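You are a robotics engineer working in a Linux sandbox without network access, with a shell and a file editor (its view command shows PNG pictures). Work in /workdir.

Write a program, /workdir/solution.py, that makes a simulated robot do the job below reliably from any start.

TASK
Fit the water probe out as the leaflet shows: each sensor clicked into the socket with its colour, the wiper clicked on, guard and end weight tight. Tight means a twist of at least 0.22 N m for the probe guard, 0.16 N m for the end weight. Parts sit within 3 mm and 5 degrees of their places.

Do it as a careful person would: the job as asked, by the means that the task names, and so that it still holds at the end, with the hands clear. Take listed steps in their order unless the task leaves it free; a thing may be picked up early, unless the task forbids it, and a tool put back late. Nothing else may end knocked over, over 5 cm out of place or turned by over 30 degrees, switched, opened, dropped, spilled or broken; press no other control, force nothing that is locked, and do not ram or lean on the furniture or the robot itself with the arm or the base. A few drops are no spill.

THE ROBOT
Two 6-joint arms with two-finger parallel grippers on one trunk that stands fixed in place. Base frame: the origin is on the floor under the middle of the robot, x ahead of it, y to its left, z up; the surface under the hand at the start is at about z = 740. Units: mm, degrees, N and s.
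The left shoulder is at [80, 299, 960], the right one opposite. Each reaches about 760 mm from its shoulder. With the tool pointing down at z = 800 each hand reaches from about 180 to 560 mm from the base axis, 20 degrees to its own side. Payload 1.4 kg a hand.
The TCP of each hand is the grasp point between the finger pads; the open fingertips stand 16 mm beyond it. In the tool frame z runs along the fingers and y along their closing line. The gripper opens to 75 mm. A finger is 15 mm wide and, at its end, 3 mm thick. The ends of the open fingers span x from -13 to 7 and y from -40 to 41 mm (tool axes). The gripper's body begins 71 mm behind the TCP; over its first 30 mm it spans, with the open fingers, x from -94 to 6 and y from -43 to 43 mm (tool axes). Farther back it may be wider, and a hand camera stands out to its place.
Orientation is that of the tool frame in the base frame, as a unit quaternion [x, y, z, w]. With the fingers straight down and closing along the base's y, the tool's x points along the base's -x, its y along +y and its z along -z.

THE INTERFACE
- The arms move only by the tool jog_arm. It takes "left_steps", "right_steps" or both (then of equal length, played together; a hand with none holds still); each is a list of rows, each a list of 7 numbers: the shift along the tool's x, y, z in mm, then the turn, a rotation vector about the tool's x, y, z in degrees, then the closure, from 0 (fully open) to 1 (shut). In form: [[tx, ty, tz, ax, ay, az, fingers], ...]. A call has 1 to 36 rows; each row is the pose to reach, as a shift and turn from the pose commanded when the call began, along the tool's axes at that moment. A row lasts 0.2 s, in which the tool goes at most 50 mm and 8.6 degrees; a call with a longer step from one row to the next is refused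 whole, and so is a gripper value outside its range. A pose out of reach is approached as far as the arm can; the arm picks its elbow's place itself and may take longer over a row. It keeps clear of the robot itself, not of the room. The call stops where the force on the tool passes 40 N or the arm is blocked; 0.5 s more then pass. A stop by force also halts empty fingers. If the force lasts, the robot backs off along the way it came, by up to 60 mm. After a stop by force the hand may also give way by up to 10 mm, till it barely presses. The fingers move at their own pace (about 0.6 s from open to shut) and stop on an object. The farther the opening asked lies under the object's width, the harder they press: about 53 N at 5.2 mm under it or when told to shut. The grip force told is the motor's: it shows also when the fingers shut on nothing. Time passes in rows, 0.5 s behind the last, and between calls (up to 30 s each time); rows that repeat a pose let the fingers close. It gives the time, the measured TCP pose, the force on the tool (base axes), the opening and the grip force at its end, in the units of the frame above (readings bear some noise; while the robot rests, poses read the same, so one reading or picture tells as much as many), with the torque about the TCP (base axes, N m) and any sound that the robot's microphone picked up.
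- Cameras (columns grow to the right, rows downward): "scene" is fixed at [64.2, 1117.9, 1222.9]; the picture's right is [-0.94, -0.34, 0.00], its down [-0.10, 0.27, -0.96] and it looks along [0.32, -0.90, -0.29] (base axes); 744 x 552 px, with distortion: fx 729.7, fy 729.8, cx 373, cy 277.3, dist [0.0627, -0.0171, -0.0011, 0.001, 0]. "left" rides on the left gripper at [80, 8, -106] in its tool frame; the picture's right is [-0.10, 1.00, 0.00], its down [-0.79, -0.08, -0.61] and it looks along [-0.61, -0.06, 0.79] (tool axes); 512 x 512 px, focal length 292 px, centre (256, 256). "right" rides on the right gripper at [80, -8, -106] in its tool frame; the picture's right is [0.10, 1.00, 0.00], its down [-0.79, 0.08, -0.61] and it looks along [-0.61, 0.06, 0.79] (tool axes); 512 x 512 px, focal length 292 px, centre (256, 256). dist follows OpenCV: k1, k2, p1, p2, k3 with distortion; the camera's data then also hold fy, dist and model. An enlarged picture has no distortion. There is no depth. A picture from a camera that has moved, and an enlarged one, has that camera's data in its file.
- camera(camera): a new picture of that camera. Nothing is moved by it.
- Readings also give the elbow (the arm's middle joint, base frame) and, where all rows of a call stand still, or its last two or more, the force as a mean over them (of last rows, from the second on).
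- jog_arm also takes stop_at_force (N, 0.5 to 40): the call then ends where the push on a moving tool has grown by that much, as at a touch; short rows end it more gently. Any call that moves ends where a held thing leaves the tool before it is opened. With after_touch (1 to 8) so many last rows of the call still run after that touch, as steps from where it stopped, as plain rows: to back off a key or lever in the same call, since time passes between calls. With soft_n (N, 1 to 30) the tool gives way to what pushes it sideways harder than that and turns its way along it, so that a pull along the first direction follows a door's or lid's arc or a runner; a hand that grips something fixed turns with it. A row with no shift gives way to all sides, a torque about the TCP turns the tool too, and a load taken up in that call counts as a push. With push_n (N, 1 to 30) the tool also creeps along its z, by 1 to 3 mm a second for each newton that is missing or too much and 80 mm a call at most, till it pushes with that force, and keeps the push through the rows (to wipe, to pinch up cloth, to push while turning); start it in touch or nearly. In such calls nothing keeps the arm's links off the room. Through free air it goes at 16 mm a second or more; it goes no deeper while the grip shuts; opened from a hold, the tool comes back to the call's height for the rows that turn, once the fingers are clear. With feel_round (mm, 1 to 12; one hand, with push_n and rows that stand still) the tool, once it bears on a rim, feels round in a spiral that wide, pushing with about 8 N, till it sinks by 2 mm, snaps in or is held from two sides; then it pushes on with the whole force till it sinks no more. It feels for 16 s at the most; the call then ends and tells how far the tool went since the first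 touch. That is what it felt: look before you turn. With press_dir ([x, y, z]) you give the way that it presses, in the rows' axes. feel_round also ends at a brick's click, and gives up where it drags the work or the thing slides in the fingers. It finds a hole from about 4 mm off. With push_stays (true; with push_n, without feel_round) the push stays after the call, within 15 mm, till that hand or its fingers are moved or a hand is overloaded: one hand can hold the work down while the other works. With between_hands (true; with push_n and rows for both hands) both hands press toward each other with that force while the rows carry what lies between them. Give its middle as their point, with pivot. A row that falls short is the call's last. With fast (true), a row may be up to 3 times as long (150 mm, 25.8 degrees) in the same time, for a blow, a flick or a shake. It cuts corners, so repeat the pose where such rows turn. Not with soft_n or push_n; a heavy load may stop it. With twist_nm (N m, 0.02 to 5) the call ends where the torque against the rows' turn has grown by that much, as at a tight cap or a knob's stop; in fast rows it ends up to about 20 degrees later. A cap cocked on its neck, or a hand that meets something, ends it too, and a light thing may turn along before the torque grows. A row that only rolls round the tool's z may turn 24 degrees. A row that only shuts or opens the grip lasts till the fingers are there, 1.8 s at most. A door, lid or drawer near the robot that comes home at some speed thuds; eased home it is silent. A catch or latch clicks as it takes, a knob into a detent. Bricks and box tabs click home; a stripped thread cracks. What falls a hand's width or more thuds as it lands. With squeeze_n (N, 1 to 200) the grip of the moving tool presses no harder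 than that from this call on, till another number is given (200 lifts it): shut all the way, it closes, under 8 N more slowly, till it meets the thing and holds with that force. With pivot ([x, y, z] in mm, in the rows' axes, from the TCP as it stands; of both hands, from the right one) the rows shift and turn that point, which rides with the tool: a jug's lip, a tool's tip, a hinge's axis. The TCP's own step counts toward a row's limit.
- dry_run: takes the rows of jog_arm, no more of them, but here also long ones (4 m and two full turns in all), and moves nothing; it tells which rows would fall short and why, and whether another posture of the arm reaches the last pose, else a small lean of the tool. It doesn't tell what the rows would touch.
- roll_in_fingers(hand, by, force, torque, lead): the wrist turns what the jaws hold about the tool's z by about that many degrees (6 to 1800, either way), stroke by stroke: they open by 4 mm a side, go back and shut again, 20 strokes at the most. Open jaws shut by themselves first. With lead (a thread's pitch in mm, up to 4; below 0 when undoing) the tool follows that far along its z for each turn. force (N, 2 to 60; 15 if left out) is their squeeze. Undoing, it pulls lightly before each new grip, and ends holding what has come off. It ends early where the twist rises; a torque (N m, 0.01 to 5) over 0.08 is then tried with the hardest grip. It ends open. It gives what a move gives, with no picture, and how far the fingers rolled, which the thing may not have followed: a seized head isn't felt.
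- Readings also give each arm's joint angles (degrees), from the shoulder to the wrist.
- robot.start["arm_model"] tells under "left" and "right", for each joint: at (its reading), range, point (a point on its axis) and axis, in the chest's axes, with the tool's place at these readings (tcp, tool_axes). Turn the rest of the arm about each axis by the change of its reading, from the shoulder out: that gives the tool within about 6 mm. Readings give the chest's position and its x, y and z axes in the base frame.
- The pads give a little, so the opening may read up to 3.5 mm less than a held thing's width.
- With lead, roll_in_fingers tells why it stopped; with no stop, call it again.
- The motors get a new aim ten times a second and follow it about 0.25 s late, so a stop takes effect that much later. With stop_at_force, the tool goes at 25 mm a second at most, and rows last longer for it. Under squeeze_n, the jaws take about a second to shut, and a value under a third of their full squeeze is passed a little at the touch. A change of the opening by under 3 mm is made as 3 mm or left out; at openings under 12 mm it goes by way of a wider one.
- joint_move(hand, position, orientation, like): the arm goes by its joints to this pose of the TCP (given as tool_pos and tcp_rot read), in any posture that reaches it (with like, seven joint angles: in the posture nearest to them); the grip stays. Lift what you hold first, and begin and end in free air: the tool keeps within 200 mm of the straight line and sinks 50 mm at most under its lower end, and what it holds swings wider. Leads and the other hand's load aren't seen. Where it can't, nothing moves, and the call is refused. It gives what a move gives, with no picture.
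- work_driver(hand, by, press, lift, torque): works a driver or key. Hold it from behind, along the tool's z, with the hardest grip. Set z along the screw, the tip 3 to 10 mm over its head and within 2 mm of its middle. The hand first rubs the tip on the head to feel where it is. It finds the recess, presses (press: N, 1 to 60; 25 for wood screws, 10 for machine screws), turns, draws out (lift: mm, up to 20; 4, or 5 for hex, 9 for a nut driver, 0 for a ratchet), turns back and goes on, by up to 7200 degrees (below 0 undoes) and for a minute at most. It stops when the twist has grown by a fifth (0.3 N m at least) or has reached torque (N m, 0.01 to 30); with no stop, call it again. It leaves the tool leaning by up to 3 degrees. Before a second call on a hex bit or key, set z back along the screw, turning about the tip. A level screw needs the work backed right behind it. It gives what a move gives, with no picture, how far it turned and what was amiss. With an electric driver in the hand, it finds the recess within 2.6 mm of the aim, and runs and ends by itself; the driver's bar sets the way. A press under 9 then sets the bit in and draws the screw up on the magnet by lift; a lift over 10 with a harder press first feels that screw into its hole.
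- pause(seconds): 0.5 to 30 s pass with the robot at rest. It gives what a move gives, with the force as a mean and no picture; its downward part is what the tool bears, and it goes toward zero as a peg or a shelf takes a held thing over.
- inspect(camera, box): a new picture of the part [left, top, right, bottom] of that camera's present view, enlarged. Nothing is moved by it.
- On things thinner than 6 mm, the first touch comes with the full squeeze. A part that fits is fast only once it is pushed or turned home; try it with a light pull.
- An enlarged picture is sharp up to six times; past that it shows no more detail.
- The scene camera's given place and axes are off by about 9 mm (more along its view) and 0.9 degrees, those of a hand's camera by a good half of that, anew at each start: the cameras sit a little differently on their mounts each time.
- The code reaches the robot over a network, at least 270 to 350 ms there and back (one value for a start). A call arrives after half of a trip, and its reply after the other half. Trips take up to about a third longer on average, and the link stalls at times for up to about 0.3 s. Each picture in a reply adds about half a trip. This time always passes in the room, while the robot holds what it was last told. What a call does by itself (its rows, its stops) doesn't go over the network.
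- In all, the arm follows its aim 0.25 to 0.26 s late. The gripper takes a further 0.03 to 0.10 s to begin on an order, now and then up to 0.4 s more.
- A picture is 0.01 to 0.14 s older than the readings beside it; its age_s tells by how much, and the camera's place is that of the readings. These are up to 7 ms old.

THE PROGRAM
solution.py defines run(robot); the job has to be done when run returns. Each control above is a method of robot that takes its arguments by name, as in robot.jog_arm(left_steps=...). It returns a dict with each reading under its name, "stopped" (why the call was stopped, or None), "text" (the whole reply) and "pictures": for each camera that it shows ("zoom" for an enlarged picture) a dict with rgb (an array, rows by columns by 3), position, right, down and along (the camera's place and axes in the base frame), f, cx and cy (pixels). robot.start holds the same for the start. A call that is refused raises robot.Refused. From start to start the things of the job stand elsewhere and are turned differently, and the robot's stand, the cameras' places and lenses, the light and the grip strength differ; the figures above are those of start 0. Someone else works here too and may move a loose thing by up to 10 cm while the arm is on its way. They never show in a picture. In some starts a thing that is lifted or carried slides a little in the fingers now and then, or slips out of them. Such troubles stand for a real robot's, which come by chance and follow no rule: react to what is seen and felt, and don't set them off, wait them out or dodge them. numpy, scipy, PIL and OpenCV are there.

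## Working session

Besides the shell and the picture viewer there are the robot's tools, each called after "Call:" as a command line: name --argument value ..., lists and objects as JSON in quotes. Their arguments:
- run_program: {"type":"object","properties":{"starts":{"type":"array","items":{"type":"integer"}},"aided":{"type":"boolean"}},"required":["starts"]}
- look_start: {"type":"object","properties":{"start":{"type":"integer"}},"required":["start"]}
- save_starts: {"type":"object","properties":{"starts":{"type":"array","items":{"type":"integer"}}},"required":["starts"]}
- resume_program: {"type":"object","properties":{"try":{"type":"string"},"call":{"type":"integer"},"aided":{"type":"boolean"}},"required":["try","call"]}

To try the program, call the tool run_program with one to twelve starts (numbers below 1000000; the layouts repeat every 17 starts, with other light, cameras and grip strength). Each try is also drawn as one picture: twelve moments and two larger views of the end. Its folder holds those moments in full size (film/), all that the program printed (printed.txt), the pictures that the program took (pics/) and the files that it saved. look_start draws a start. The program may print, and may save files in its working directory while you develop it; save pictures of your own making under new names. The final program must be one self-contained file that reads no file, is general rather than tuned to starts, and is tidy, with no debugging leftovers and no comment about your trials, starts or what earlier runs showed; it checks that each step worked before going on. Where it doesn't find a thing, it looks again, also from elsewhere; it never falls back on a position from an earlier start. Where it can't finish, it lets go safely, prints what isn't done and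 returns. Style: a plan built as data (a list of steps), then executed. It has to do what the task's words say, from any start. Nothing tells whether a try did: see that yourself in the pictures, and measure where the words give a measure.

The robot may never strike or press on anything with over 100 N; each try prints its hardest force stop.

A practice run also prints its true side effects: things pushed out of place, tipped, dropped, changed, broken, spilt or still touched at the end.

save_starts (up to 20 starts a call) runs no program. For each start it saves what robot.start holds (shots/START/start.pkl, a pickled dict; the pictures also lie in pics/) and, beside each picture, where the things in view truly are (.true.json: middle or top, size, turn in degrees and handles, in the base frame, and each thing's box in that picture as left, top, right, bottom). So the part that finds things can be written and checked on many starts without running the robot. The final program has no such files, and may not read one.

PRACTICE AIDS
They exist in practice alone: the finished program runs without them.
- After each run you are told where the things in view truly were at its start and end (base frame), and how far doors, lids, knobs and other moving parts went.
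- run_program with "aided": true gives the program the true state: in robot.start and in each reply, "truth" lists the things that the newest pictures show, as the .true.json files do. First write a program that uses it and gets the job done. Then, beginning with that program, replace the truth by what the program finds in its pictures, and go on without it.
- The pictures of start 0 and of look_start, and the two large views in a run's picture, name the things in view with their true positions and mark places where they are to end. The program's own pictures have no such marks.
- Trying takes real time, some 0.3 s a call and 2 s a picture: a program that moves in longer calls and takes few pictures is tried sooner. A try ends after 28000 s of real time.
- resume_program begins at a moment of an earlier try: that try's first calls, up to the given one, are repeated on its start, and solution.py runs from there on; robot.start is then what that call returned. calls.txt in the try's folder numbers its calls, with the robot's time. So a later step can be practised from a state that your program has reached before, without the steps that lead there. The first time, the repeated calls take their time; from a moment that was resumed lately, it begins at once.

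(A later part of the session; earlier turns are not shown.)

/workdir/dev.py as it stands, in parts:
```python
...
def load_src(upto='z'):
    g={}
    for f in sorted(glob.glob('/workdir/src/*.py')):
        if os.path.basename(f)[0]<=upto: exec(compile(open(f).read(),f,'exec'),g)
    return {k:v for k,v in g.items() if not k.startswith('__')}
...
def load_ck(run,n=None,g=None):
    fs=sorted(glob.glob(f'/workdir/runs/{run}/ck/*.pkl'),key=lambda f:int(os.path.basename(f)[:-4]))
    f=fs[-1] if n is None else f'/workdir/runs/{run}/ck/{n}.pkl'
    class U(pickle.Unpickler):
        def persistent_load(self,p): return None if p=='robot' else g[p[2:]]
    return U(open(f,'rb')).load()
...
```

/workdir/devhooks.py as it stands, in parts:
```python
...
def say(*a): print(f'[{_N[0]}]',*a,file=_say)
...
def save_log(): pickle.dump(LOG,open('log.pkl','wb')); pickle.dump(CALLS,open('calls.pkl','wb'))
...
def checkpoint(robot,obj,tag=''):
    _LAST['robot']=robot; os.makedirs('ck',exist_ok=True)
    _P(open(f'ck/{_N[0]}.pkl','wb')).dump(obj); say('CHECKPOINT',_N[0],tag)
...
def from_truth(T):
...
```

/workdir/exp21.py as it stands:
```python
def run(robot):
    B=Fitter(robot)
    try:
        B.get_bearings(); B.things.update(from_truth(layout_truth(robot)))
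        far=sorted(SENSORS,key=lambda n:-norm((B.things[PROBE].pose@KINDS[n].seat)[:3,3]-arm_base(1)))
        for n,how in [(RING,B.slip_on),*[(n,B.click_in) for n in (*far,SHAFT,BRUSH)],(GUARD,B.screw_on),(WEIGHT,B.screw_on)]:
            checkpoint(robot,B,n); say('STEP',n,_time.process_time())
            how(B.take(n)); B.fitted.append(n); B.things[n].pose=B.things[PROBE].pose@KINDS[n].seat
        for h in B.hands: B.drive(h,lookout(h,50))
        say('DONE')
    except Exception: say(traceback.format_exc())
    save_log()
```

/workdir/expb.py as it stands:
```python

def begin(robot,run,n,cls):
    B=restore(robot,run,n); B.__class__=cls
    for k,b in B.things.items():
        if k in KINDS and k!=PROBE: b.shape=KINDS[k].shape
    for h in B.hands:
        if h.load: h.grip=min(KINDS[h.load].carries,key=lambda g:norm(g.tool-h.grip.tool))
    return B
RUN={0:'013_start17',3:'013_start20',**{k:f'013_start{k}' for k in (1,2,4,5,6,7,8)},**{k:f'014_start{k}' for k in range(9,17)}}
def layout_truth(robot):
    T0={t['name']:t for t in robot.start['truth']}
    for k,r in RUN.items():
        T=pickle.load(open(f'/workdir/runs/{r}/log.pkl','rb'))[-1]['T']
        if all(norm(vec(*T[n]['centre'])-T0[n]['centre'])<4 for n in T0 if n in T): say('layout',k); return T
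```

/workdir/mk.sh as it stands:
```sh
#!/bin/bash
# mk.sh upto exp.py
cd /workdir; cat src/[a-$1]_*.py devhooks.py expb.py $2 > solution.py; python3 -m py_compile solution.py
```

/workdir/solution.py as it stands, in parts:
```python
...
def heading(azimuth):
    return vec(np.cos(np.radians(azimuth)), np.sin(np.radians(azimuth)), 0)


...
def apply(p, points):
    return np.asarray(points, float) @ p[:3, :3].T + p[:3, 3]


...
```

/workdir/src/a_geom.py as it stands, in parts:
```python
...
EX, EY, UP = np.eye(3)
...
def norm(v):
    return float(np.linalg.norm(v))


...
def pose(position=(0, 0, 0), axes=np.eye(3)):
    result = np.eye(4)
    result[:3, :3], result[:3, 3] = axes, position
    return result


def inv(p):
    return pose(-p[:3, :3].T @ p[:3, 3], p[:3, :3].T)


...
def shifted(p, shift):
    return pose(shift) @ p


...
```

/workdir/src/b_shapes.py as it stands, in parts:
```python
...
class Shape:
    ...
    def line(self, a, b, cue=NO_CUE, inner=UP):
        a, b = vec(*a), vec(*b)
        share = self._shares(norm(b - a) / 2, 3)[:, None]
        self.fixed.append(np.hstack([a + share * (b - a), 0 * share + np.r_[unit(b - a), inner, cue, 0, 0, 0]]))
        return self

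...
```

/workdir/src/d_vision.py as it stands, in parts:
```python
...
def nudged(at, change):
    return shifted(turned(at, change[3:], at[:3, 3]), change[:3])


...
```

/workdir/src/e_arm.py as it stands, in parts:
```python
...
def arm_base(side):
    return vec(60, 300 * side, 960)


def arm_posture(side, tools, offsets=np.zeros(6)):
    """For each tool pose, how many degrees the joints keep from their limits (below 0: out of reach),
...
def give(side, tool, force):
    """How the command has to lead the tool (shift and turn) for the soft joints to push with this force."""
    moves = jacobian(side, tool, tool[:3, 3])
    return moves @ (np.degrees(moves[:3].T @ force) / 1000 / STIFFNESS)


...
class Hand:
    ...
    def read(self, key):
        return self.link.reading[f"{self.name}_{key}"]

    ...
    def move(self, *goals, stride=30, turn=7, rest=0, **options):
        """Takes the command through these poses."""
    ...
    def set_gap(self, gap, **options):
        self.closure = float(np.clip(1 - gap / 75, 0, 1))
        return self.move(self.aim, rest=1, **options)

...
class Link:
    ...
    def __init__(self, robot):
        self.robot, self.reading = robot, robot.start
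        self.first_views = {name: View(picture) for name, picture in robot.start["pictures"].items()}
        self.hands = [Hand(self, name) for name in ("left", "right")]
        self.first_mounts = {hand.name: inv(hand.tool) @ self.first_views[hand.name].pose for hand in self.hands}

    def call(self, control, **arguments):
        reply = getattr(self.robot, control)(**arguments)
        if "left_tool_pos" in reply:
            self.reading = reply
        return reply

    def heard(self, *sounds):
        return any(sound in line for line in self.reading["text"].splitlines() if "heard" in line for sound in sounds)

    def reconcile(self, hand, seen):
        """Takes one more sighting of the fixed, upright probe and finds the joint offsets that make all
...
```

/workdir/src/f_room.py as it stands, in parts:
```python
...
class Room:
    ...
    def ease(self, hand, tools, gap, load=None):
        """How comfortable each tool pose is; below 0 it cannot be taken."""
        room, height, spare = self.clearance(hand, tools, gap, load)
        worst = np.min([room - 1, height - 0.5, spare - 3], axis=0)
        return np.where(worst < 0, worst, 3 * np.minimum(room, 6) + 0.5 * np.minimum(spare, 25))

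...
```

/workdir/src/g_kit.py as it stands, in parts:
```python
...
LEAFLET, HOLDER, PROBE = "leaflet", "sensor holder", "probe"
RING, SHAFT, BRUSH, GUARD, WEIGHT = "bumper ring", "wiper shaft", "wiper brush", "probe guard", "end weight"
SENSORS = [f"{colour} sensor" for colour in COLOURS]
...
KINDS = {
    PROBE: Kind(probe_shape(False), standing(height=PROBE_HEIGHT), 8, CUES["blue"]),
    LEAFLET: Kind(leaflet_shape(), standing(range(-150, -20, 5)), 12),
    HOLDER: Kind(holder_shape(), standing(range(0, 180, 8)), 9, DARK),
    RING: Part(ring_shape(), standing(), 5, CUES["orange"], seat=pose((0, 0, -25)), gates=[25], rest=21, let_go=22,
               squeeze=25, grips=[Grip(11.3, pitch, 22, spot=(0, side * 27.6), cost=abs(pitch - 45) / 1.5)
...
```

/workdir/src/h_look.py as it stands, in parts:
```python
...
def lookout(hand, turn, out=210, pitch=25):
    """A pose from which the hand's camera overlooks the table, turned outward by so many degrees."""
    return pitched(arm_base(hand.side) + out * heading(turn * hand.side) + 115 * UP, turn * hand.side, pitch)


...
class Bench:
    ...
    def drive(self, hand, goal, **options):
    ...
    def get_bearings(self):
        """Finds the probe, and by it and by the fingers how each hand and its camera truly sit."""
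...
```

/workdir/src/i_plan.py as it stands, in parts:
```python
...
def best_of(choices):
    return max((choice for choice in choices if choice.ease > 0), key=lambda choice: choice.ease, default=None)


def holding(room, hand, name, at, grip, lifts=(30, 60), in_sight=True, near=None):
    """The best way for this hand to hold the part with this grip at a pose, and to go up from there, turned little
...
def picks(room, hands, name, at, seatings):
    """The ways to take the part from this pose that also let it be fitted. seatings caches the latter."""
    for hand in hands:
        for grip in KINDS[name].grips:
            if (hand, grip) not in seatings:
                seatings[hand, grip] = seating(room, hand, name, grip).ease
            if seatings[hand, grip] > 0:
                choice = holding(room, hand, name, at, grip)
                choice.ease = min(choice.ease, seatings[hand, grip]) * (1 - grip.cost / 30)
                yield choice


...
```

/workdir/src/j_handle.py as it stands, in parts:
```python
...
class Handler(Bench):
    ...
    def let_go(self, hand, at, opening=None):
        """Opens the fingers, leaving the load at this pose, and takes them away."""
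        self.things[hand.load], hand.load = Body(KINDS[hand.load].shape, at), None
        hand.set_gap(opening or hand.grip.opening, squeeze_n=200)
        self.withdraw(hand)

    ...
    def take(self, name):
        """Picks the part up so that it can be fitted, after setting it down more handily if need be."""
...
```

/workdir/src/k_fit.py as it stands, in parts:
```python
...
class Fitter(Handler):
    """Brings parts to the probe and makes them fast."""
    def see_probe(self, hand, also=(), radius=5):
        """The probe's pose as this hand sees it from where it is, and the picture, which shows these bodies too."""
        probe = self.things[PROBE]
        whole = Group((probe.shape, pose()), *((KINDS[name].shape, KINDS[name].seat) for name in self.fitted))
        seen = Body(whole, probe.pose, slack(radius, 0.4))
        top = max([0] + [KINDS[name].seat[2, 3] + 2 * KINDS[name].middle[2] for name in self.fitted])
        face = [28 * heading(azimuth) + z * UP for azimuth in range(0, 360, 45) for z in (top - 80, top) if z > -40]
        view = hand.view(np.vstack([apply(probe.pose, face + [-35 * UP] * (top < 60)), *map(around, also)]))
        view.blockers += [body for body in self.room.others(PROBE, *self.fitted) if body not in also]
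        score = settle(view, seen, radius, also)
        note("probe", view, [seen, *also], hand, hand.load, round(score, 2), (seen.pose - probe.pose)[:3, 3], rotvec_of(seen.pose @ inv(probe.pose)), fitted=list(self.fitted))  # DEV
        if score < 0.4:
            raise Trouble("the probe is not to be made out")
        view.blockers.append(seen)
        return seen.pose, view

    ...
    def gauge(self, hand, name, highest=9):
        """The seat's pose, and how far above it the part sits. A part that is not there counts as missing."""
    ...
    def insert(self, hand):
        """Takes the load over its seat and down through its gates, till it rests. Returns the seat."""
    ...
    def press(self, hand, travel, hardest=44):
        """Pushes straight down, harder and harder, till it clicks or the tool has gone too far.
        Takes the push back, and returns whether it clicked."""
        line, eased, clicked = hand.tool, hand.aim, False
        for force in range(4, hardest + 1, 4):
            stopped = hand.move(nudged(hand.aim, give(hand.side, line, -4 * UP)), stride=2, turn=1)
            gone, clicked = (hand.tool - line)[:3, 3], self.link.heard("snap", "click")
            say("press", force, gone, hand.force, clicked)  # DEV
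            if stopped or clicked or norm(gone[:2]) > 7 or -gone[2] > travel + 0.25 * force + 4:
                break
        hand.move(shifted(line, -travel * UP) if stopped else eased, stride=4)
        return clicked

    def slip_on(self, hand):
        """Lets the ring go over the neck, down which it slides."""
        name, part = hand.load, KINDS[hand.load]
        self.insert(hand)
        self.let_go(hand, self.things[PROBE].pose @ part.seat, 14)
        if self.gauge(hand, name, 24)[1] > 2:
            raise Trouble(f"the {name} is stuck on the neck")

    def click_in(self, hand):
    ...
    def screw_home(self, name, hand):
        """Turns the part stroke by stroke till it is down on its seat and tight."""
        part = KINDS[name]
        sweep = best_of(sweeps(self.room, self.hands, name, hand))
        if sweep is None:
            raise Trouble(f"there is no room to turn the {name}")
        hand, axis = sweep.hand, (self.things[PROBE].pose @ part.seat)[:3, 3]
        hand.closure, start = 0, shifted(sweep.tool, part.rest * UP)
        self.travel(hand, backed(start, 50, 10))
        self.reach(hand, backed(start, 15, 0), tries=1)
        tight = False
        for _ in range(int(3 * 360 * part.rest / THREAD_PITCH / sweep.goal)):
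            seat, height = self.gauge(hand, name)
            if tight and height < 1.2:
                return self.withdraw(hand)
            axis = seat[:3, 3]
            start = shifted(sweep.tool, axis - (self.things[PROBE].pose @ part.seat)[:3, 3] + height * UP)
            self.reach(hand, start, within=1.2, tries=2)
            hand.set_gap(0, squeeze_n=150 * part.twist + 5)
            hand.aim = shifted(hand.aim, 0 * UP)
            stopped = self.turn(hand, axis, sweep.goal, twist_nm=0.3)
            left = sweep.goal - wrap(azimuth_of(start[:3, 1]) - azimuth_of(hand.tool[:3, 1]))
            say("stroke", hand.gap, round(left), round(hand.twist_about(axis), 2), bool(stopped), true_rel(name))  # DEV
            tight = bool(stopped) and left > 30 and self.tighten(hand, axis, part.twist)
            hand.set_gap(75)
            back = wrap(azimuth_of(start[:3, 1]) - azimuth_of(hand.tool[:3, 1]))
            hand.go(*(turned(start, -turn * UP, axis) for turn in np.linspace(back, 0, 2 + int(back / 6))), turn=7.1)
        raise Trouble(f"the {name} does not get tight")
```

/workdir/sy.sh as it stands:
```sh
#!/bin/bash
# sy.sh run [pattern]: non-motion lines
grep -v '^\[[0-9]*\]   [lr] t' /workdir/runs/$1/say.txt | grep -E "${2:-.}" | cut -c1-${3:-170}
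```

```bash
cd /workdir && cat > /tmp/d1.py <<'E'
import sys; sys.path.insert(0,'/workdir')
from dev import *
g=load_src('k'); globals().update(g)
B=load_ck('035_start17',26,g)
for n,b in B.things.items(): print(n,b.pose[:3,3])
c=best_of(picks(B.room,B.hands,RING,B.things[RING].pose,{}))
print(c.ease,c.tool)
at=pose((572.26,145.26,740.31))@pose((0,0,0),B.things[RING].pose[:3,:3])
c2=holding(B.room,c.hand,RING,at,c.grip,near=c.tool); print(c2.ease,c2.tool)
c2=holding(B.room,c.hand,RING,at,c.grip); print(c2.ease,c2.tool)
for ch in picks(B.room,B.hands,RING,at,{}): print(ch.hand.name,ch.ease, arm_posture(ch.hand.side,ch.tool,ch.hand.offsets)[0] if ch.tool is not None else None)
E
python3 /tmp/d1.py
```

```text
trunk [0. 0. 0.]
probe [517.42   6.64 850.  ]
bumper ring [564. 150. 740.]
green sensor [425. 318. 744.]
blue sensor [409. 286. 744.]
yellow sensor [392. 254. 744.]
red sensor [376. 222. 744.]
wiper shaft [360. 190. 744.]
wiper brush [338. 148. 766.]
probe guard [ 510.59 -278.21  769.  ]
end weight [432. -19. 740.]
sensor holder [382. 234. 740.]
18.065779031922915 [[ -0.59  -0.54   0.59 572.81]
 [ -0.39   0.84   0.39 122.81]
 [ -0.71   0.    -0.71 760.14]
 [  0.     0.     0.     1.  ]]
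-2.875560438408335 [[ -0.59  -0.54   0.59 581.07]
 [ -0.39   0.84   0.39 118.07]
 [ -0.71   0.    -0.71 760.45]
 [  0.     0.     0.     1.  ]]
-2.875560438408335 [[ -0.59  -0.54   0.59 581.07]
 [ -0.39   0.84   0.39 118.07]
 [ -0.71   0.    -0.71 760.45]
 [  0.     0.     0.     1.  ]]
left 17.922289079971847 [60.81]
left 17.922289079971847 [62.06]
left 15.91709196701932 [55.37]
left 15.91709196701932 [56.61]
left 14.402765414037482 [51.59]
left 14.402765414037482 [54.39]
left 14.31620491197602 [62.45]
left 14.31620491197602 [62.37]
right -2.875560438408335 [5.28]
right -2.971541925817705 [6.07]
right 16.04452785154038 [20.37]
right 16.04452785154038 [20.85]
right 14.518077253278609 [28.88]
right 14.518077253278609 [27.72]
right -77.0 None
right -77.0 None
```

```bash
cd /workdir && python3 - <<'E'
import re
def sub(f,a,b):
    s=open(f).read(); assert s.count(a)==1,(f,a,s.count(a)); open(f,'w').write(s.replace(a,b))
sub('src/f_room.py',"return np.where(worst < 0, worst, 3 * np.minimum(room, 6) + 0.5 * np.minimum(spare, 25))",
"return np.where(worst < 0, worst, np.minimum(3 * np.minimum(room, 6) + 0.5 * np.minimum(spare, 25), 1.5 * spare))")
sub('src/i_plan.py',"choice.ease = min(choice.ease, seatings[hand, grip]) * (1 - grip.cost / 30)",
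"low, high = sorted((choice.ease, seatings[hand, grip]))\n                choice.ease = low * (0.8 + high / 120) * (1 - grip.cost / 30)")
sub('src/k_fit.py',"            hand.aim = shifted(hand.aim, 0 * UP)\n","")
E
cat > sub.py <<'E'
def sub(f,a,b):
    f='/workdir/'+f; s=open(f).read(); assert s.count(a)==1,(f,a,s.count(a)); open(f,'w').write(s.replace(a,b))
E
./mk.sh k exp21.py
```

```text
(no output)
```

Call:
run_program --starts '[17]' --aided true

```text
start 17: the program ran to its end; ended at 122 s after 80 calls; force stops 0; side effects: none; picture: runs/036_start17/film.png
truly, at the start (base frame, mm): bumper ring middle [564.0, 150.0, 745.0], turned 98.0 degrees; green oxygen sensor middle [425.0, 318.0, 783.0], turned -117.0 degrees; blue acidity sensor middle [409.0, 286.0, 783.0], turned -117.0 degrees; yellow turbidity sensor middle [392.0, 254.0, 783.0], turned -117.0 degrees; red conductivity sensor middle [376.0, 222.0, 783.0], turned -117.0 degrees; wiper shaft middle [360.0, 190.0, 795.0], turned -117.0 degrees; wiper brush middle [338.0, 148.0, 780.0], turned -117.0 degrees; probe guard middle [498.0, -343.0, 769.0], turned -101.0 degrees; end weight middle [432.0, -19.0, 750.0], turned 49.0 degrees; sensor holder middle [382.0, 234.0, 765.0], turned -117.0 degrees; funnel lid middle [535.0, 505.0, 753.0], turned -90.0 degrees; silicone bung middle [470.0, 565.0, 753.0], turned -90.0 degrees
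truly, at the end (base frame, mm): bumper ring middle [510.0, 10.0, 830.0], turned 83.0 degrees; green oxygen sensor middle [522.0, -2.0, 878.0], turned -156.0 degrees; blue acidity sensor middle [409.0, 286.0, 783.0], turned -117.0 degrees; yellow turbidity sensor middle [392.0, 254.0, 783.0], turned -117.0 degrees; red conductivity sensor middle [376.0, 222.0, 783.0], turned -117.0 degrees; wiper shaft middle [360.0, 190.0, 795.0], turned -117.0 degrees; wiper brush middle [338.0, 148.0, 780.0], turned -117.0 degrees; probe guard middle [498.0, -343.0, 769.0], turned -101.0 degrees; end weight middle [432.0, -19.0, 750.0], turned 49.0 degrees; probe leaflet middle [806.0, -15.0, 873.0], turned -101.0 degrees; sensor holder middle [382.0, 234.0, 765.0], turned -117.0 degrees
```

```bash
cd /workdir && ./sy.sh 036_start17 | tail -n +17
```

```text
[26] offsets [ 0.03  0.09 -0.06 -1.16 -1.55  0.82 -1.88 -0.79] [516.95   5.82 850.  ] 89.55986172880957
[26] layout 0
[26] CHECKPOINT 26 bumper ring
[26] STEP bumper ring 7.529465537
[26] choice bumper ring left 0 19 False
[29] look bumper ring 0.96 [572.11 145.26 738.85] [ 8.11 -4.74 -1.15] [ 0.18  0.06 -0.  ]
[31] look bumper ring 0.93 [571.66 146.45 738.81] [-0.45  1.19 -0.04] [-0.05  0.1   0.  ]
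[35] gripped 4.1 [ 0.01  0.02 -0.19]
[38] load bumper ring 0.84 [-0.28 -0.24  0.46] [-0.05 -0.26  0.21]
[40] probe bumper ring 0.95 [0.48 0.71 0.17] [-0.01  0.12  0.05]
[40] load bumper ring 0.93 [ 0.19 -0.08 -0.09] [ 0.04 -0.   -0.11]
[40] rel [-1.7  0.1 47.1  0.2  0.7] ('T', 510, 8, 872, 83, 1)
[42] probe bumper ring 0.93 [-0.17  0.07  0.54] [-0.12  0.14 -0.01]
[42] load bumper ring 0.93 [ 0.04 -0.    0.01] [ 0.02 -0.06 -0.03]
[42] rel [ 1.7 -1.3 28.4 -0.   0. ] ('T', 511, 12, 853, 83, 0)
[44] probe bumper ring 0.94 [-0.96 -1.46  0.55] [-0.07  0.11  0.  ]
[44] load bumper ring 0.92 [-0.03  0.04  0.06] [ 0.03 -0.04  0.  ]
[44] rel [ 1.2  0.2 28.7  0.   0. ] ('T', 510, 11, 854, 83, 0)
[46] probe bumper ring 0.93 [-1.2  -1.34  0.32] [-0.03  0.21 -0.08]
[46] load bumper ring 0.92 [ 0.    0.01 -0.  ] [ 0.03 -0.03 -0.03]
[46] rel [-0.  -0.3 30.1  0.2 -0. ] ('T', 510, 10, 855, 83, 0)
[49] lowered 25 20.1 [0.7 0.  4.4] ('T', 510, 10, 845, 83, 0)
[52] probe None 0.92 [-0.5  -1.5   1.34] [-0.1   0.03 -0.18]
[52] gauge bumper ring 1.0 [-0.23  0.05 -0.11] [-0.09 -0.05  0.01] ('T', 510, 10, 825, 83, 0)
[52] CHECKPOINT 52 green sensor
[52] STEP green sensor 11.383564905
[52] choice green sensor left 1 28 False
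[54] look green sensor 0.98 [432.18 317.77 743.57] [ 7.18 -0.23 -0.43] [0.46 0.08 0.01]
[56] look green sensor 0.98 [433.06 318.36 742.34] [ 0.88  0.59 -1.23] [-0.   -0.2  -0.01]
[59] gripped 11.1 [0.1  0.21 0.46]
[62] load green sensor 1.0 [-0.5   0.06  0.49] [-0.06 -0.33  0.05]
[64] probe green sensor 0.98 [-0.17  1.08 -0.32] [-0.05  0.02 -0.13]
[64] load green sensor 0.98 [-0.08  0.01  0.02] [-0.06 -0.06  0.05]
[64] rel [-2.1 -0.8 32.3  0.1  0.5] ('T', 523, -4, 870, -156, 1)
[66] probe green sensor 0.94 [-0.31  0.66 -0.16] [ 0.    0.15 -0.22]
[66] load green sensor 0.99 [0.14 0.01 0.01] [ 0.    0.41 -0.  ]
[66] rel [ 0.6  0.7 16.5 -0.4 -0.4] ('T', 522, -2, 854, -155, 2)
[68] probe green sensor 0.93 [-0.46 -0.44  0.7 ] [-0.15 -0.02 -0.32]
[68] load green sensor 0.98 [0.05 0.01 0.15] [-0.03  0.23  0.02]
[68] rel [ 0.9  0.5 15.2 -0.5 -0.4] ('T', 522, -1, 853, -156, 1)
[70] probe green sensor 0.93 [-0.57  0.08 -0.09] [-0.05  0.08 -0.23]
[70] load green sensor 0.99 [-0.   -0.03  0.13] [ 0.03  0.17 -0.03]
[70] rel [ 1.   0.7 15.4 -0.  -0.3] ('T', 521, -1, 853, -156, 1)
[72] probe green sensor 0.94 [-0.41 -0.73  1.25] [-0.09 -0.02 -0.3 ]
[72] load green sensor 0.99 [-0.04  0.01  0.06] [-0.01 -0.02  0.02]
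[72] rel [ 0.6  0.1 16.3  0.1 -0.2] ('T', 522, -1, 854, -156, 1)
[75] lowered 12 7.3 [-2.2  1.7  8.7] ('T', 522, -2, 848, -156, 0)
[76] press 4 [-0.48  1.3  -8.13] [ 2.3 -1.3  4.7] False
[80] probe None 0.93 [-1.24 -0.69  0.66] [ 0.05 -0.01 -0.23]
[80] gauge green sensor 0.99 [-0.1  -0.09  0.93] [-0.05 -0.04 -0.  ] ('T', 522, -2, 839, -156, 0)
[80] Traceback (most recent call last):
  File "solution.py", line 1755, in run
    how(B.take(n)); B.fitted.append(n); B.things[n].pose=B.things[PROBE].pose@KINDS[n].seat
    ~~~^^^^^^^^^^^
  File "solution.py", line 1612, in click_in
    raise Trouble(f"the {name} has not clicked in")
<run_path>.Trouble: the green sensor has not clicked in
```

```bash
cd /workdir && grep -E '^\[(7[0-9]|80)\]' runs/036_start17/say.txt | sed -E 's/ +/ /g' | cut -c1-200 | head -30; grep -h -E "snap|click" runs/0[12]*/say.txt | sed -E 's/ +/ /g' | cut -c1-220 | head -8
```

```text
[70] probe green sensor 0.93 [-0.57 0.08 -0.09] [-0.05 0.08 -0.23]
[70] load green sensor 0.99 [-0. -0.03 0.13] [ 0.03 0.17 -0.03]
[70] rel [ 1. 0.7 15.4 -0. -0.3] ('T', 521, -1, 853, -156, 1)
[71] l t110.0 [523.81 -2.7 928.22] n2 err [ 0.12 -0.09 1.65] [-0.11 0.14 -0.06] F[7.2, -4.3, 0.9] T[0.06, 0.04, 0.0] gap 11.1/52.6 
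[72] probe green sensor 0.94 [-0.41 -0.73 1.25] [-0.09 -0.02 -0.3 ]
[72] load green sensor 0.99 [-0.04 0.01 0.06] [-0.01 -0.02 0.02]
[72] rel [ 0.6 0.1 16.3 0.1 -0.2] ('T', 522, -1, 854, -156, 1)
[73] l t112.0 [524.12 -2.8 922.11] n2 err [ 0.35 0.15 -1.11] [ 0.07 -0.13 0.05] F[5.8, -4.3, 0.9] T[0.01, 0.12, 0.0] gap 11.1/53.2 
[74] l t113.2 [523.92 -3.51 920.22] n2 err [ 0.32 -0.33 2. ] [ 0.07 -0.29 -0.07] F[4.3, -2.2, 5.8] T[0.08, 0.13, -0.02] gap 11.1/53.0 
[75] l t114.5 [523.42 -3.82 919.23] n2 err [-0.09 -0.7 5.78] [-0.1 -0.46 -0.08] F[-2.2, 1.7, 8.7] T[0.19, 0.18, -0.01] gap 11.1/53.0 
[75] lowered 12 7.3 [-2.2 1.7 8.7] ('T', 522, -2, 848, -156, 0)
[76] l t116.4 [522.94 -2.52 911.1 ] n5 err [ 4.78 -3.05 5.18] [-1.03 -1.76 0.02] F[2.3, -1.3, 4.7] T[0.06, 0.05, 0.02] gap 11.1/52.9 
[76] press 4 [-0.48 1.3 -8.13] [ 2.3 -1.3 4.7] False
[77] l t117.8 [523.84 -2.31 912.19] n3 err [ 0.33 0.8 -1.26] [ 0.1 -0.03 0.04] F[6.8, -4.3, 3.4] T[0.13, 0.19, 0.0] gap 11.1/52.9 
[78] l t119.7 [523.54 -2.42 911.8 ] n2 err [ 0.03 0.7 -1.65] [ 0.07 -0.13 0.05] F[0.5, 0.5, -0.5] T[0.03, 0.03, -0.02] gap 25.2/0.1 {'squeeze_n': 200} 
[79] l t121.1 [518.72 -1.02 941.61] n3 err [ 0.43 -2.42 -0.19] [-0.07 -0.36 -0.1 ] F[-0.9, 0.4, -1.9] T[-0.02, -0.03, -0.04] gap 25.2/0.0 
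[80] probe None 0.93 [-1.24 -0.69 0.66] [ 0.05 -0.01 -0.23]
[80] gauge green sensor 0.99 [-0.1 -0.09 0.93] [-0.05 -0.04 -0. ] ('T', 522, -2, 839, -156, 0)
[80] Traceback (most recent call last):
[75] l t115.4 [524.19 -1.93 897.79] n15 err [ -1.77 -0.76 -15.41] [-5.75 -1.49 -1.72] F[-5.2, 7.4, 23.3] T[-0.06, 0.29, 0.13] gap 10.7/52.1 {'push_n': 30, 'press_dir': [0.74, -0.0, 0.67], 'soft_n': 3} heard: snap
[75] pushed [-8.02 0.99 -9.78 5.76 1.38] [-5.2 7.4 23.3] ['heard: snap']
[122] l t179.9 [500.11 -3.77 907.15] n5 err [ 5.5 -2.41 13.22] [-0.65 -1.88 0.41] F[-12.1, 7.9, 15.3] T[-0.37, -0.41, -0.08] gap 10.7/53.0 heard: snap
[122] push 10 [ 0.52 1.68 -2.56 -0.46 -0.47] [ 0.68 -0.06 0. -0.15 -0.25 0.22] [-12.1 7.9 15.3] ['heard: snap']
[146] l t216.0 [499.37 17.75 905.78] n5 err [10.47 0.21 19.22] [ 0.19 -4.55 1. ] F[-7.8, 2.7, 18.8] T[-0.19, -0.29, -0.02] gap 10.7/52.6 heard: snap
[146] push 15 [ 0.83 -0.64 -3.96 -0.7 0.24] [ 0.46 0.12 0. -0.49 0.2 0.34] [-7.8 2.7 18.8] ['heard: snap']
[177] l t261.6 [510.97 7.26 913.86] n5 err [35.34 -1. 42.72] [ 0.03 -11.15 1.68] F[-10.3, 7.5, 35.2] T[-0.15, -0.16, 0.0] gap 11.1/51.8 heard: snap
[177] push 40 [ 1.6 2.87 -23.37 -0.86 -0.86] [-2.02 0.7 0. -0.51 0.01 0.31] [-10.3 7.5 35.2] ['heard: snap']
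```

```bash
cd /workdir && python3 - <<'E'
from sub import sub
sub('src/e_arm.py','''        self.robot, self.reading = robot, robot.start
''','''        self.robot, self.reading, self.sounds = robot, robot.start, ""
''')
sub('src/e_arm.py','''            self.reading = reply
        return reply

    def heard(self, *sounds):
        return any(sound in line for line in self.reading["text"].splitlines() if "heard" in line for sound in sounds)
''','''            self.reading = reply
            self.sounds += "".join(line for line in reply["text"].splitlines() if line.startswith("heard"))
        return reply

    def heard_click(self):
        return "snap" in self.sounds or "click" in self.sounds
''')
sub('src/k_fit.py','''        line, eased, clicked = hand.tool, hand.aim, False
        for force in range(4, hardest + 1, 4):
            stopped = hand.move(nudged(hand.aim, give(hand.side, line, -4 * UP)), stride=2, turn=1)
            gone, clicked = (hand.tool - line)[:3, 3], self.link.heard("snap", "click")
            say("press", force, gone, hand.force, clicked)  # DEV
            if stopped or clicked or norm(gone[:2]) > 7 or -gone[2] > travel + 0.25 * force + 4:
                break
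        hand.move(shifted(line, -travel * UP) if stopped else eased, stride=4)
        return clicked
''','''        line, eased = hand.tool, hand.aim
        for force in range(4, hardest + 1, 4):
            if self.link.heard_click():
                break
            stopped = hand.move(nudged(hand.aim, give(hand.side, line, -4 * UP)), stride=2, turn=1)
            gone = (hand.tool - line)[:3, 3]
            say("press", force, gone, hand.force, self.link.heard_click())  # DEV
            if stopped or norm(gone[:2]) > 7 or -gone[2] > travel + 0.25 * force + 6:
                break
        hand.move(shifted(eased, UP * min(line[2, 3] - travel - eased[2, 3], 0)), stride=4)
''')
sub('src/k_fit.py','''        Takes the push back, and returns whether it clicked."""''','''        Then takes the push back."""''')
sub('src/k_fit.py','''        self.insert(hand)
        clicked = self.press(hand, part.rest)
        self.let_go(hand, self.things[PROBE].pose @ part.seat)
        if self.gauge(hand, name)[1] > (2 if clicked else 0.8):
''','''        self.link.sounds = ""
        seat = self.insert(hand)
        self.press(hand, (inv(seat) @ hand.load_pose)[2, 3])
        self.let_go(hand, self.things[PROBE].pose @ part.seat)
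        if self.gauge(hand, name)[1] > (2 if self.link.heard_click() else 0.3):
''')
E
cat > src/l_main.py <<'E'


# ------------------------------------------------------------------ the job

ATTEMPTS = 4


def plan_for(bench):
    """The leaflet's steps: each a part and the way to make it fast. Far sockets are filled before near ones."""
    probe = bench.things[PROBE].pose
    sensors = sorted(SENSORS, key=lambda name: -norm((probe @ KINDS[name].seat)[:3, 3] - arm_base(1)))
    return [(RING, bench.slip_on),
            *((name, bench.click_in) for name in sensors),
            (SHAFT, bench.click_in),
            (BRUSH, bench.click_in),
            (GUARD, bench.screw_on),
            (WEIGHT, bench.screw_on)]


def carry_out(bench, name, fasten):
    """One step of the plan, taken up again from where things stand if it does not work out."""
    for attempt in range(1, ATTEMPTS + 1):
        try:
            fasten(next((hand for hand in bench.hands if hand.load == name), None) or bench.take(name))
            return bench.tick_off(name)
        except Trouble as trouble:
            say("TROUBLE", trouble)  # DEV
            if attempt == ATTEMPTS:
                raise
            print(f"{trouble}; trying again")
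            bench.get_free()
E
cat >> src/k_fit.py <<'E'

    def tick_off(self, name):
        self.fitted.append(name)
        self.things[name].pose = self.things[PROBE].pose @ KINDS[name].seat

    def get_free(self):
        """Takes the hands out of whatever they were at."""
        for hand in self.hands:
            if hand.load is None and hand.closure > 0.9:
                hand.set_gap(30, squeeze_n=200)
E
cat > exp21.py <<'E'
def run(robot):
    B=Fitter(robot)
    try:
        B.get_bearings(); B.things.update(from_truth(layout_truth(robot)))
        for n,how in plan_for(B):
            checkpoint(robot,B,n); say('STEP',n,round(_time.process_time()),B.link.reading['t'])
            carry_out(B,n,how)
        for h in B.hands: B.drive(h,lookout(h,50))
        say('DONE')
    except Exception: say(traceback.format_exc())
    save_log()
E
./mk.sh l exp21.py
```

```text
(no output)
```

Call:
run_program --starts '[17]' --aided true

```text
start 17: the program ran to its end; ended at 143 s after 91 calls; force stops 0; side effects: wj turbidity is still touched; picture: runs/037_start17/film.png
truly, at the start (base frame, mm): bumper ring middle [564.0, 150.0, 745.0], turned 98.0 degrees; green oxygen sensor middle [425.0, 318.0, 783.0], turned -117.0 degrees; blue acidity sensor middle [409.0, 286.0, 783.0], turned -117.0 degrees; yellow turbidity sensor middle [392.0, 254.0, 783.0], turned -117.0 degrees; red conductivity sensor middle [376.0, 222.0, 783.0], turned -117.0 degrees; wiper shaft middle [360.0, 190.0, 795.0], turned -117.0 degrees; wiper brush middle [338.0, 148.0, 780.0], turned -117.0 degrees; probe guard middle [498.0, -343.0, 769.0], turned -101.0 degrees; end weight middle [432.0, -19.0, 750.0], turned 49.0 degrees; sensor holder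 middle [382.0, 234.0, 765.0], turned -117.0 degrees; funnel lid middle [535.0, 505.0, 753.0], turned -90.0 degrees; silicone bung middle [470.0, 565.0, 753.0], turned -90.0 degrees
truly, at the end (base frame, mm): bumper ring middle [510.0, 10.0, 830.0], turned 84.0 degrees; green oxygen sensor middle [522.0, -2.0, 877.0], turned -150.0 degrees; blue acidity sensor middle [409.0, 286.0, 783.0], turned -117.0 degrees; yellow turbidity sensor middle [524.0, 22.0, 912.0], turned -150.0 degrees; red conductivity sensor middle [376.0, 222.0, 783.0], turned -117.0 degrees; wiper shaft middle [360.0, 190.0, 795.0], turned -117.0 degrees; wiper brush middle [338.0, 148.0, 780.0], turned -117.0 degrees; probe guard middle [498.0, -343.0, 769.0], turned -101.0 degrees; end weight middle [432.0, -19.0, 750.0], turned 49.0 degrees; probe leaflet middle [806.0, -15.0, 873.0], turned -101.0 degrees; sensor holder middle [382.0, 234.0, 765.0], turned -117.0 degrees
```

```bash
cd /workdir && ./sy.sh 037_start17 | tail -n +48; ls runs/037_start17/dbg | tail -4
```

```text
[64] probe green sensor 0.96 [-0.8   0.51 -0.4 ] [ 0.07 -0.07 -0.14]
[64] load green sensor 0.98 [-0.05  0.01 -0.12] [-0.06 -0.11  0.06]
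[64] rel [-2.  -1.4 31.8  0.4  0.8] ('T', 523, -4, 869, -150, 0)
[66] probe green sensor 0.88 [-0.62 -0.22 -0.16] [-0.02 -0.1  -0.14]
[66] load green sensor 1.0 [ 0.15 -0.    0.02] [ 0.03  0.41 -0.02]
[66] rel [ 1.1  0.5 16.6 -0.5 -0.5] ('T', 522, -1, 854, -150, 2)
[68] probe green sensor 0.9 [-0.29 -0.15  0.66] [-0.1  -0.13 -0.15]
[68] load green sensor 0.99 [ 0.02 -0.01  0.16] [-0.    0.15 -0.  ]
[68] rel [ 1.1  1.1 12.9 -0.4 -0.5] ('T', 521, -1, 851, -150, 1)
[70] probe green sensor 0.91 [-0.24  0.17  0.45] [-0.05 -0.12 -0.17]
[70] load green sensor 1.0 [-0.04 -0.01  0.1 ] [ 0.02  0.03 -0.01]
[70] rel [ 0.6 -0.2 16.3  0.2 -0.1] ('T', 522, -1, 854, -150, 1)
[73] lowered 12 3.7 [ 6.5 -4.3  1.4] ('T', 522, -2, 842, -150, 1)
[74] press 4 [-0.18  0.79 -3.12] [ 0.2 -0.8  2.1] False
[75] press 8 [-0.58  0.69 -4.52] [ 2.7 -1.1  6.5] False
[76] press 12 [-0.9   0.09 -5.77] [-5.   4.1  8.5] False
[77] press 16 [-0.67  1.59 -7.87] [-1.7  0.5 15.3] True
[81] probe None 0.91 [-0.45 -0.22  0.48] [-0.05 -0.12 -0.11]
[81] gauge green sensor 0.98 [ 0.03  0.04 -0.14] [-0.18  0.07  0.  ] ('T', 522, -2, 838, -150, 0)
[81] CHECKPOINT 81 yellow sensor
[81] STEP yellow sensor 14 126.5
[81] choice yellow sensor left 0 23 False
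[83] look yellow sensor 0.96 [399.72 253.72 742.04] [ 7.72 -0.28 -1.96] [ 0.26 -0.05  0.  ]
[85] look yellow sensor 0.98 [400.48 252.88 741.68] [ 0.76 -0.84 -0.35] [-0.48 -0.45 -0.01]
[87] gripped 10.7 [0.9  0.04 0.67]
[90] load yellow sensor 1.0 [-0.85  0.35  0.52] [-0.24 -0.46  0.2 ]
[91] Traceback (most recent call last):
  File "solution.py", line 1798, in run
    carry_out(B,n,how)
    ~~~~~~~~~^^^^^^^^^
  File "solution.py", line 1704, in carry_out
    fasten(next((hand for hand in bench.hands if hand.load == name), None) or bench.take(name))
    ~~~~~~^^^^^^^^^^^^^^^^^^^^^^^^^^^^^^^^^^^^^^^^^^^^^^^^^^^^^^^^^^^^^^^^^^^^^^^^^^^^^^^^^^^^^
  File "solution.py", line 1611, in click_in
    seat = self.insert(hand)
  File "solution.py", line 1572, in insert
    seat = self.align(hand, gate + 4, aside * ahead)
  File "solution.py", line 1552, in align
    seat = shifted(self.see_seat(hand), aside)
                   ~~~~~~~~~~~~~^^^^^^
  File "solution.py", line 1518, in see_seat
    probe, view = self.see_probe(hand, [Body(part.shape, hand.load_pose)])
                  ~~~~~~~~~~~~~~^^^^^^^^^^^^^^^^^^^^^^^^^^^^^^^^^^^^^^^^^^
  File "solution.py", line 1506, in see_probe
    view = hand.view(np.vstack([apply(probe.pose, face + [-35 * UP] * (top < 60)), *map(around, also)]))
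                                                         ~~~~~~~~~~~^~~~~~~~~~~~
TypeError: can't multiply sequence by non-int of type 'numpy.bool'
0081_probe_None.jpg
0083_look_yellow.jpg
0085_look_yellow.jpg
0090_load_yellow.jpg
```

```bash
cd /workdir && python3 - <<'E'
from sub import sub
sub('src/k_fit.py','''        face = [28 * heading(azimuth) + z * UP for azimuth in range(0, 360, 45) for z in (top - 80, top) if z > -40]
        view = hand.view(np.vstack([apply(probe.pose, face + [-35 * UP] * (top < 60)), *map(around, also)]))
''','''        rims = [28 * heading(azimuth) + z * UP for azimuth in range(0, 360, 45) for z in (max(top - 95, -28), top)]
        view = hand.view(np.vstack([apply(probe.pose, rims), *map(around, also)]))
''')
E
cat > exp21.py <<'E'
def run(robot):
    try:
        if RESUME:
            B=begin(robot,*RESUME,Fitter)
        else:
            B=Fitter(robot); B.get_bearings(); B.things.update(from_truth(layout_truth(robot)))
        for n,how in plan_for(B):
            if n in B.fitted: continue
            checkpoint(robot,B,n); say('STEP',n,round(_time.process_time()),B.link.reading['t'])
            carry_out(B,n,how)
        for h in B.hands: B.drive(h,lookout(h,50))
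        say('DONE')
    except Exception: say(traceback.format_exc()[-700:])
    save_log()
E
cat > mk.sh <<'E'
#!/bin/bash
# mk.sh upto exp.py [run call]
cd /workdir; cat src/[a-$1]_*.py devhooks.py expb.py $2 > solution.py
if [ -n "$3" ]; then echo "RESUME=('$3',$4)" >> solution.py; else echo "RESUME=None" >> solution.py; fi
python3 -m py_compile solution.py
E
./mk.sh l exp21.py 037_start17 81; cat runs/037_start17/calls.txt | sed -n 79,84p
```

```text
79 125.0 s jog_arm
80 126.5 s jog_arm
81 126.8 s inspect
82 130.9 s jog_arm
83 131.2 s inspect
84 133.1 s jog_arm
```

Call:
resume_program --try "037_start17" --call 81 --aided true

```text
start 17: the program ran to its end; ended at 890 s after 440 calls; force stops 0; side effects: none; picture: runs/038_start17/film.png
truly, at the start (base frame, mm): bumper ring middle [564.0, 150.0, 745.0], turned 98.0 degrees; green oxygen sensor middle [425.0, 318.0, 783.0], turned -117.0 degrees; blue acidity sensor middle [409.0, 286.0, 783.0], turned -117.0 degrees; yellow turbidity sensor middle [392.0, 254.0, 783.0], turned -117.0 degrees; red conductivity sensor middle [376.0, 222.0, 783.0], turned -117.0 degrees; wiper shaft middle [360.0, 190.0, 795.0], turned -117.0 degrees; wiper brush middle [338.0, 148.0, 780.0], turned -117.0 degrees; probe guard middle [498.0, -343.0, 769.0], turned -101.0 degrees; end weight middle [432.0, -19.0, 750.0], turned 49.0 degrees; sensor holder middle [382.0, 234.0, 765.0], turned -117.0 degrees; funnel lid middle [535.0, 505.0, 753.0], turned -90.0 degrees; silicone bung middle [470.0, 565.0, 753.0], turned -90.0 degrees
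truly, at the end (base frame, mm): bumper ring middle [510.0, 10.0, 830.0], turned 84.0 degrees; green oxygen sensor middle [522.0, -2.0, 877.0], turned -150.0 degrees; blue acidity sensor middle [498.0, 22.0, 877.0], turned -166.0 degrees; yellow turbidity sensor middle [522.0, 22.0, 877.0], turned -151.0 degrees; red conductivity sensor middle [498.0, -2.0, 877.0], turned -70.0 degrees; wiper shaft middle [510.0, 10.0, 889.0], turned -167.0 degrees; wiper brush middle [510.0, 3.0, 931.0], turned -92.0 degrees; probe guard middle [510.0, 10.0, 902.0], turned 114.0 degrees; end weight middle [510.0, 10.0, 971.0], turned 46.0 degrees; sensor holder middle [382.0, 234.0, 765.0], turned -117.0 degrees; silicone bung middle [470.0, 565.0, 753.0], turned -90.0 degrees
the wiper brush does not go in; trying again
the probe guard slipped out of the fingers; trying again
```

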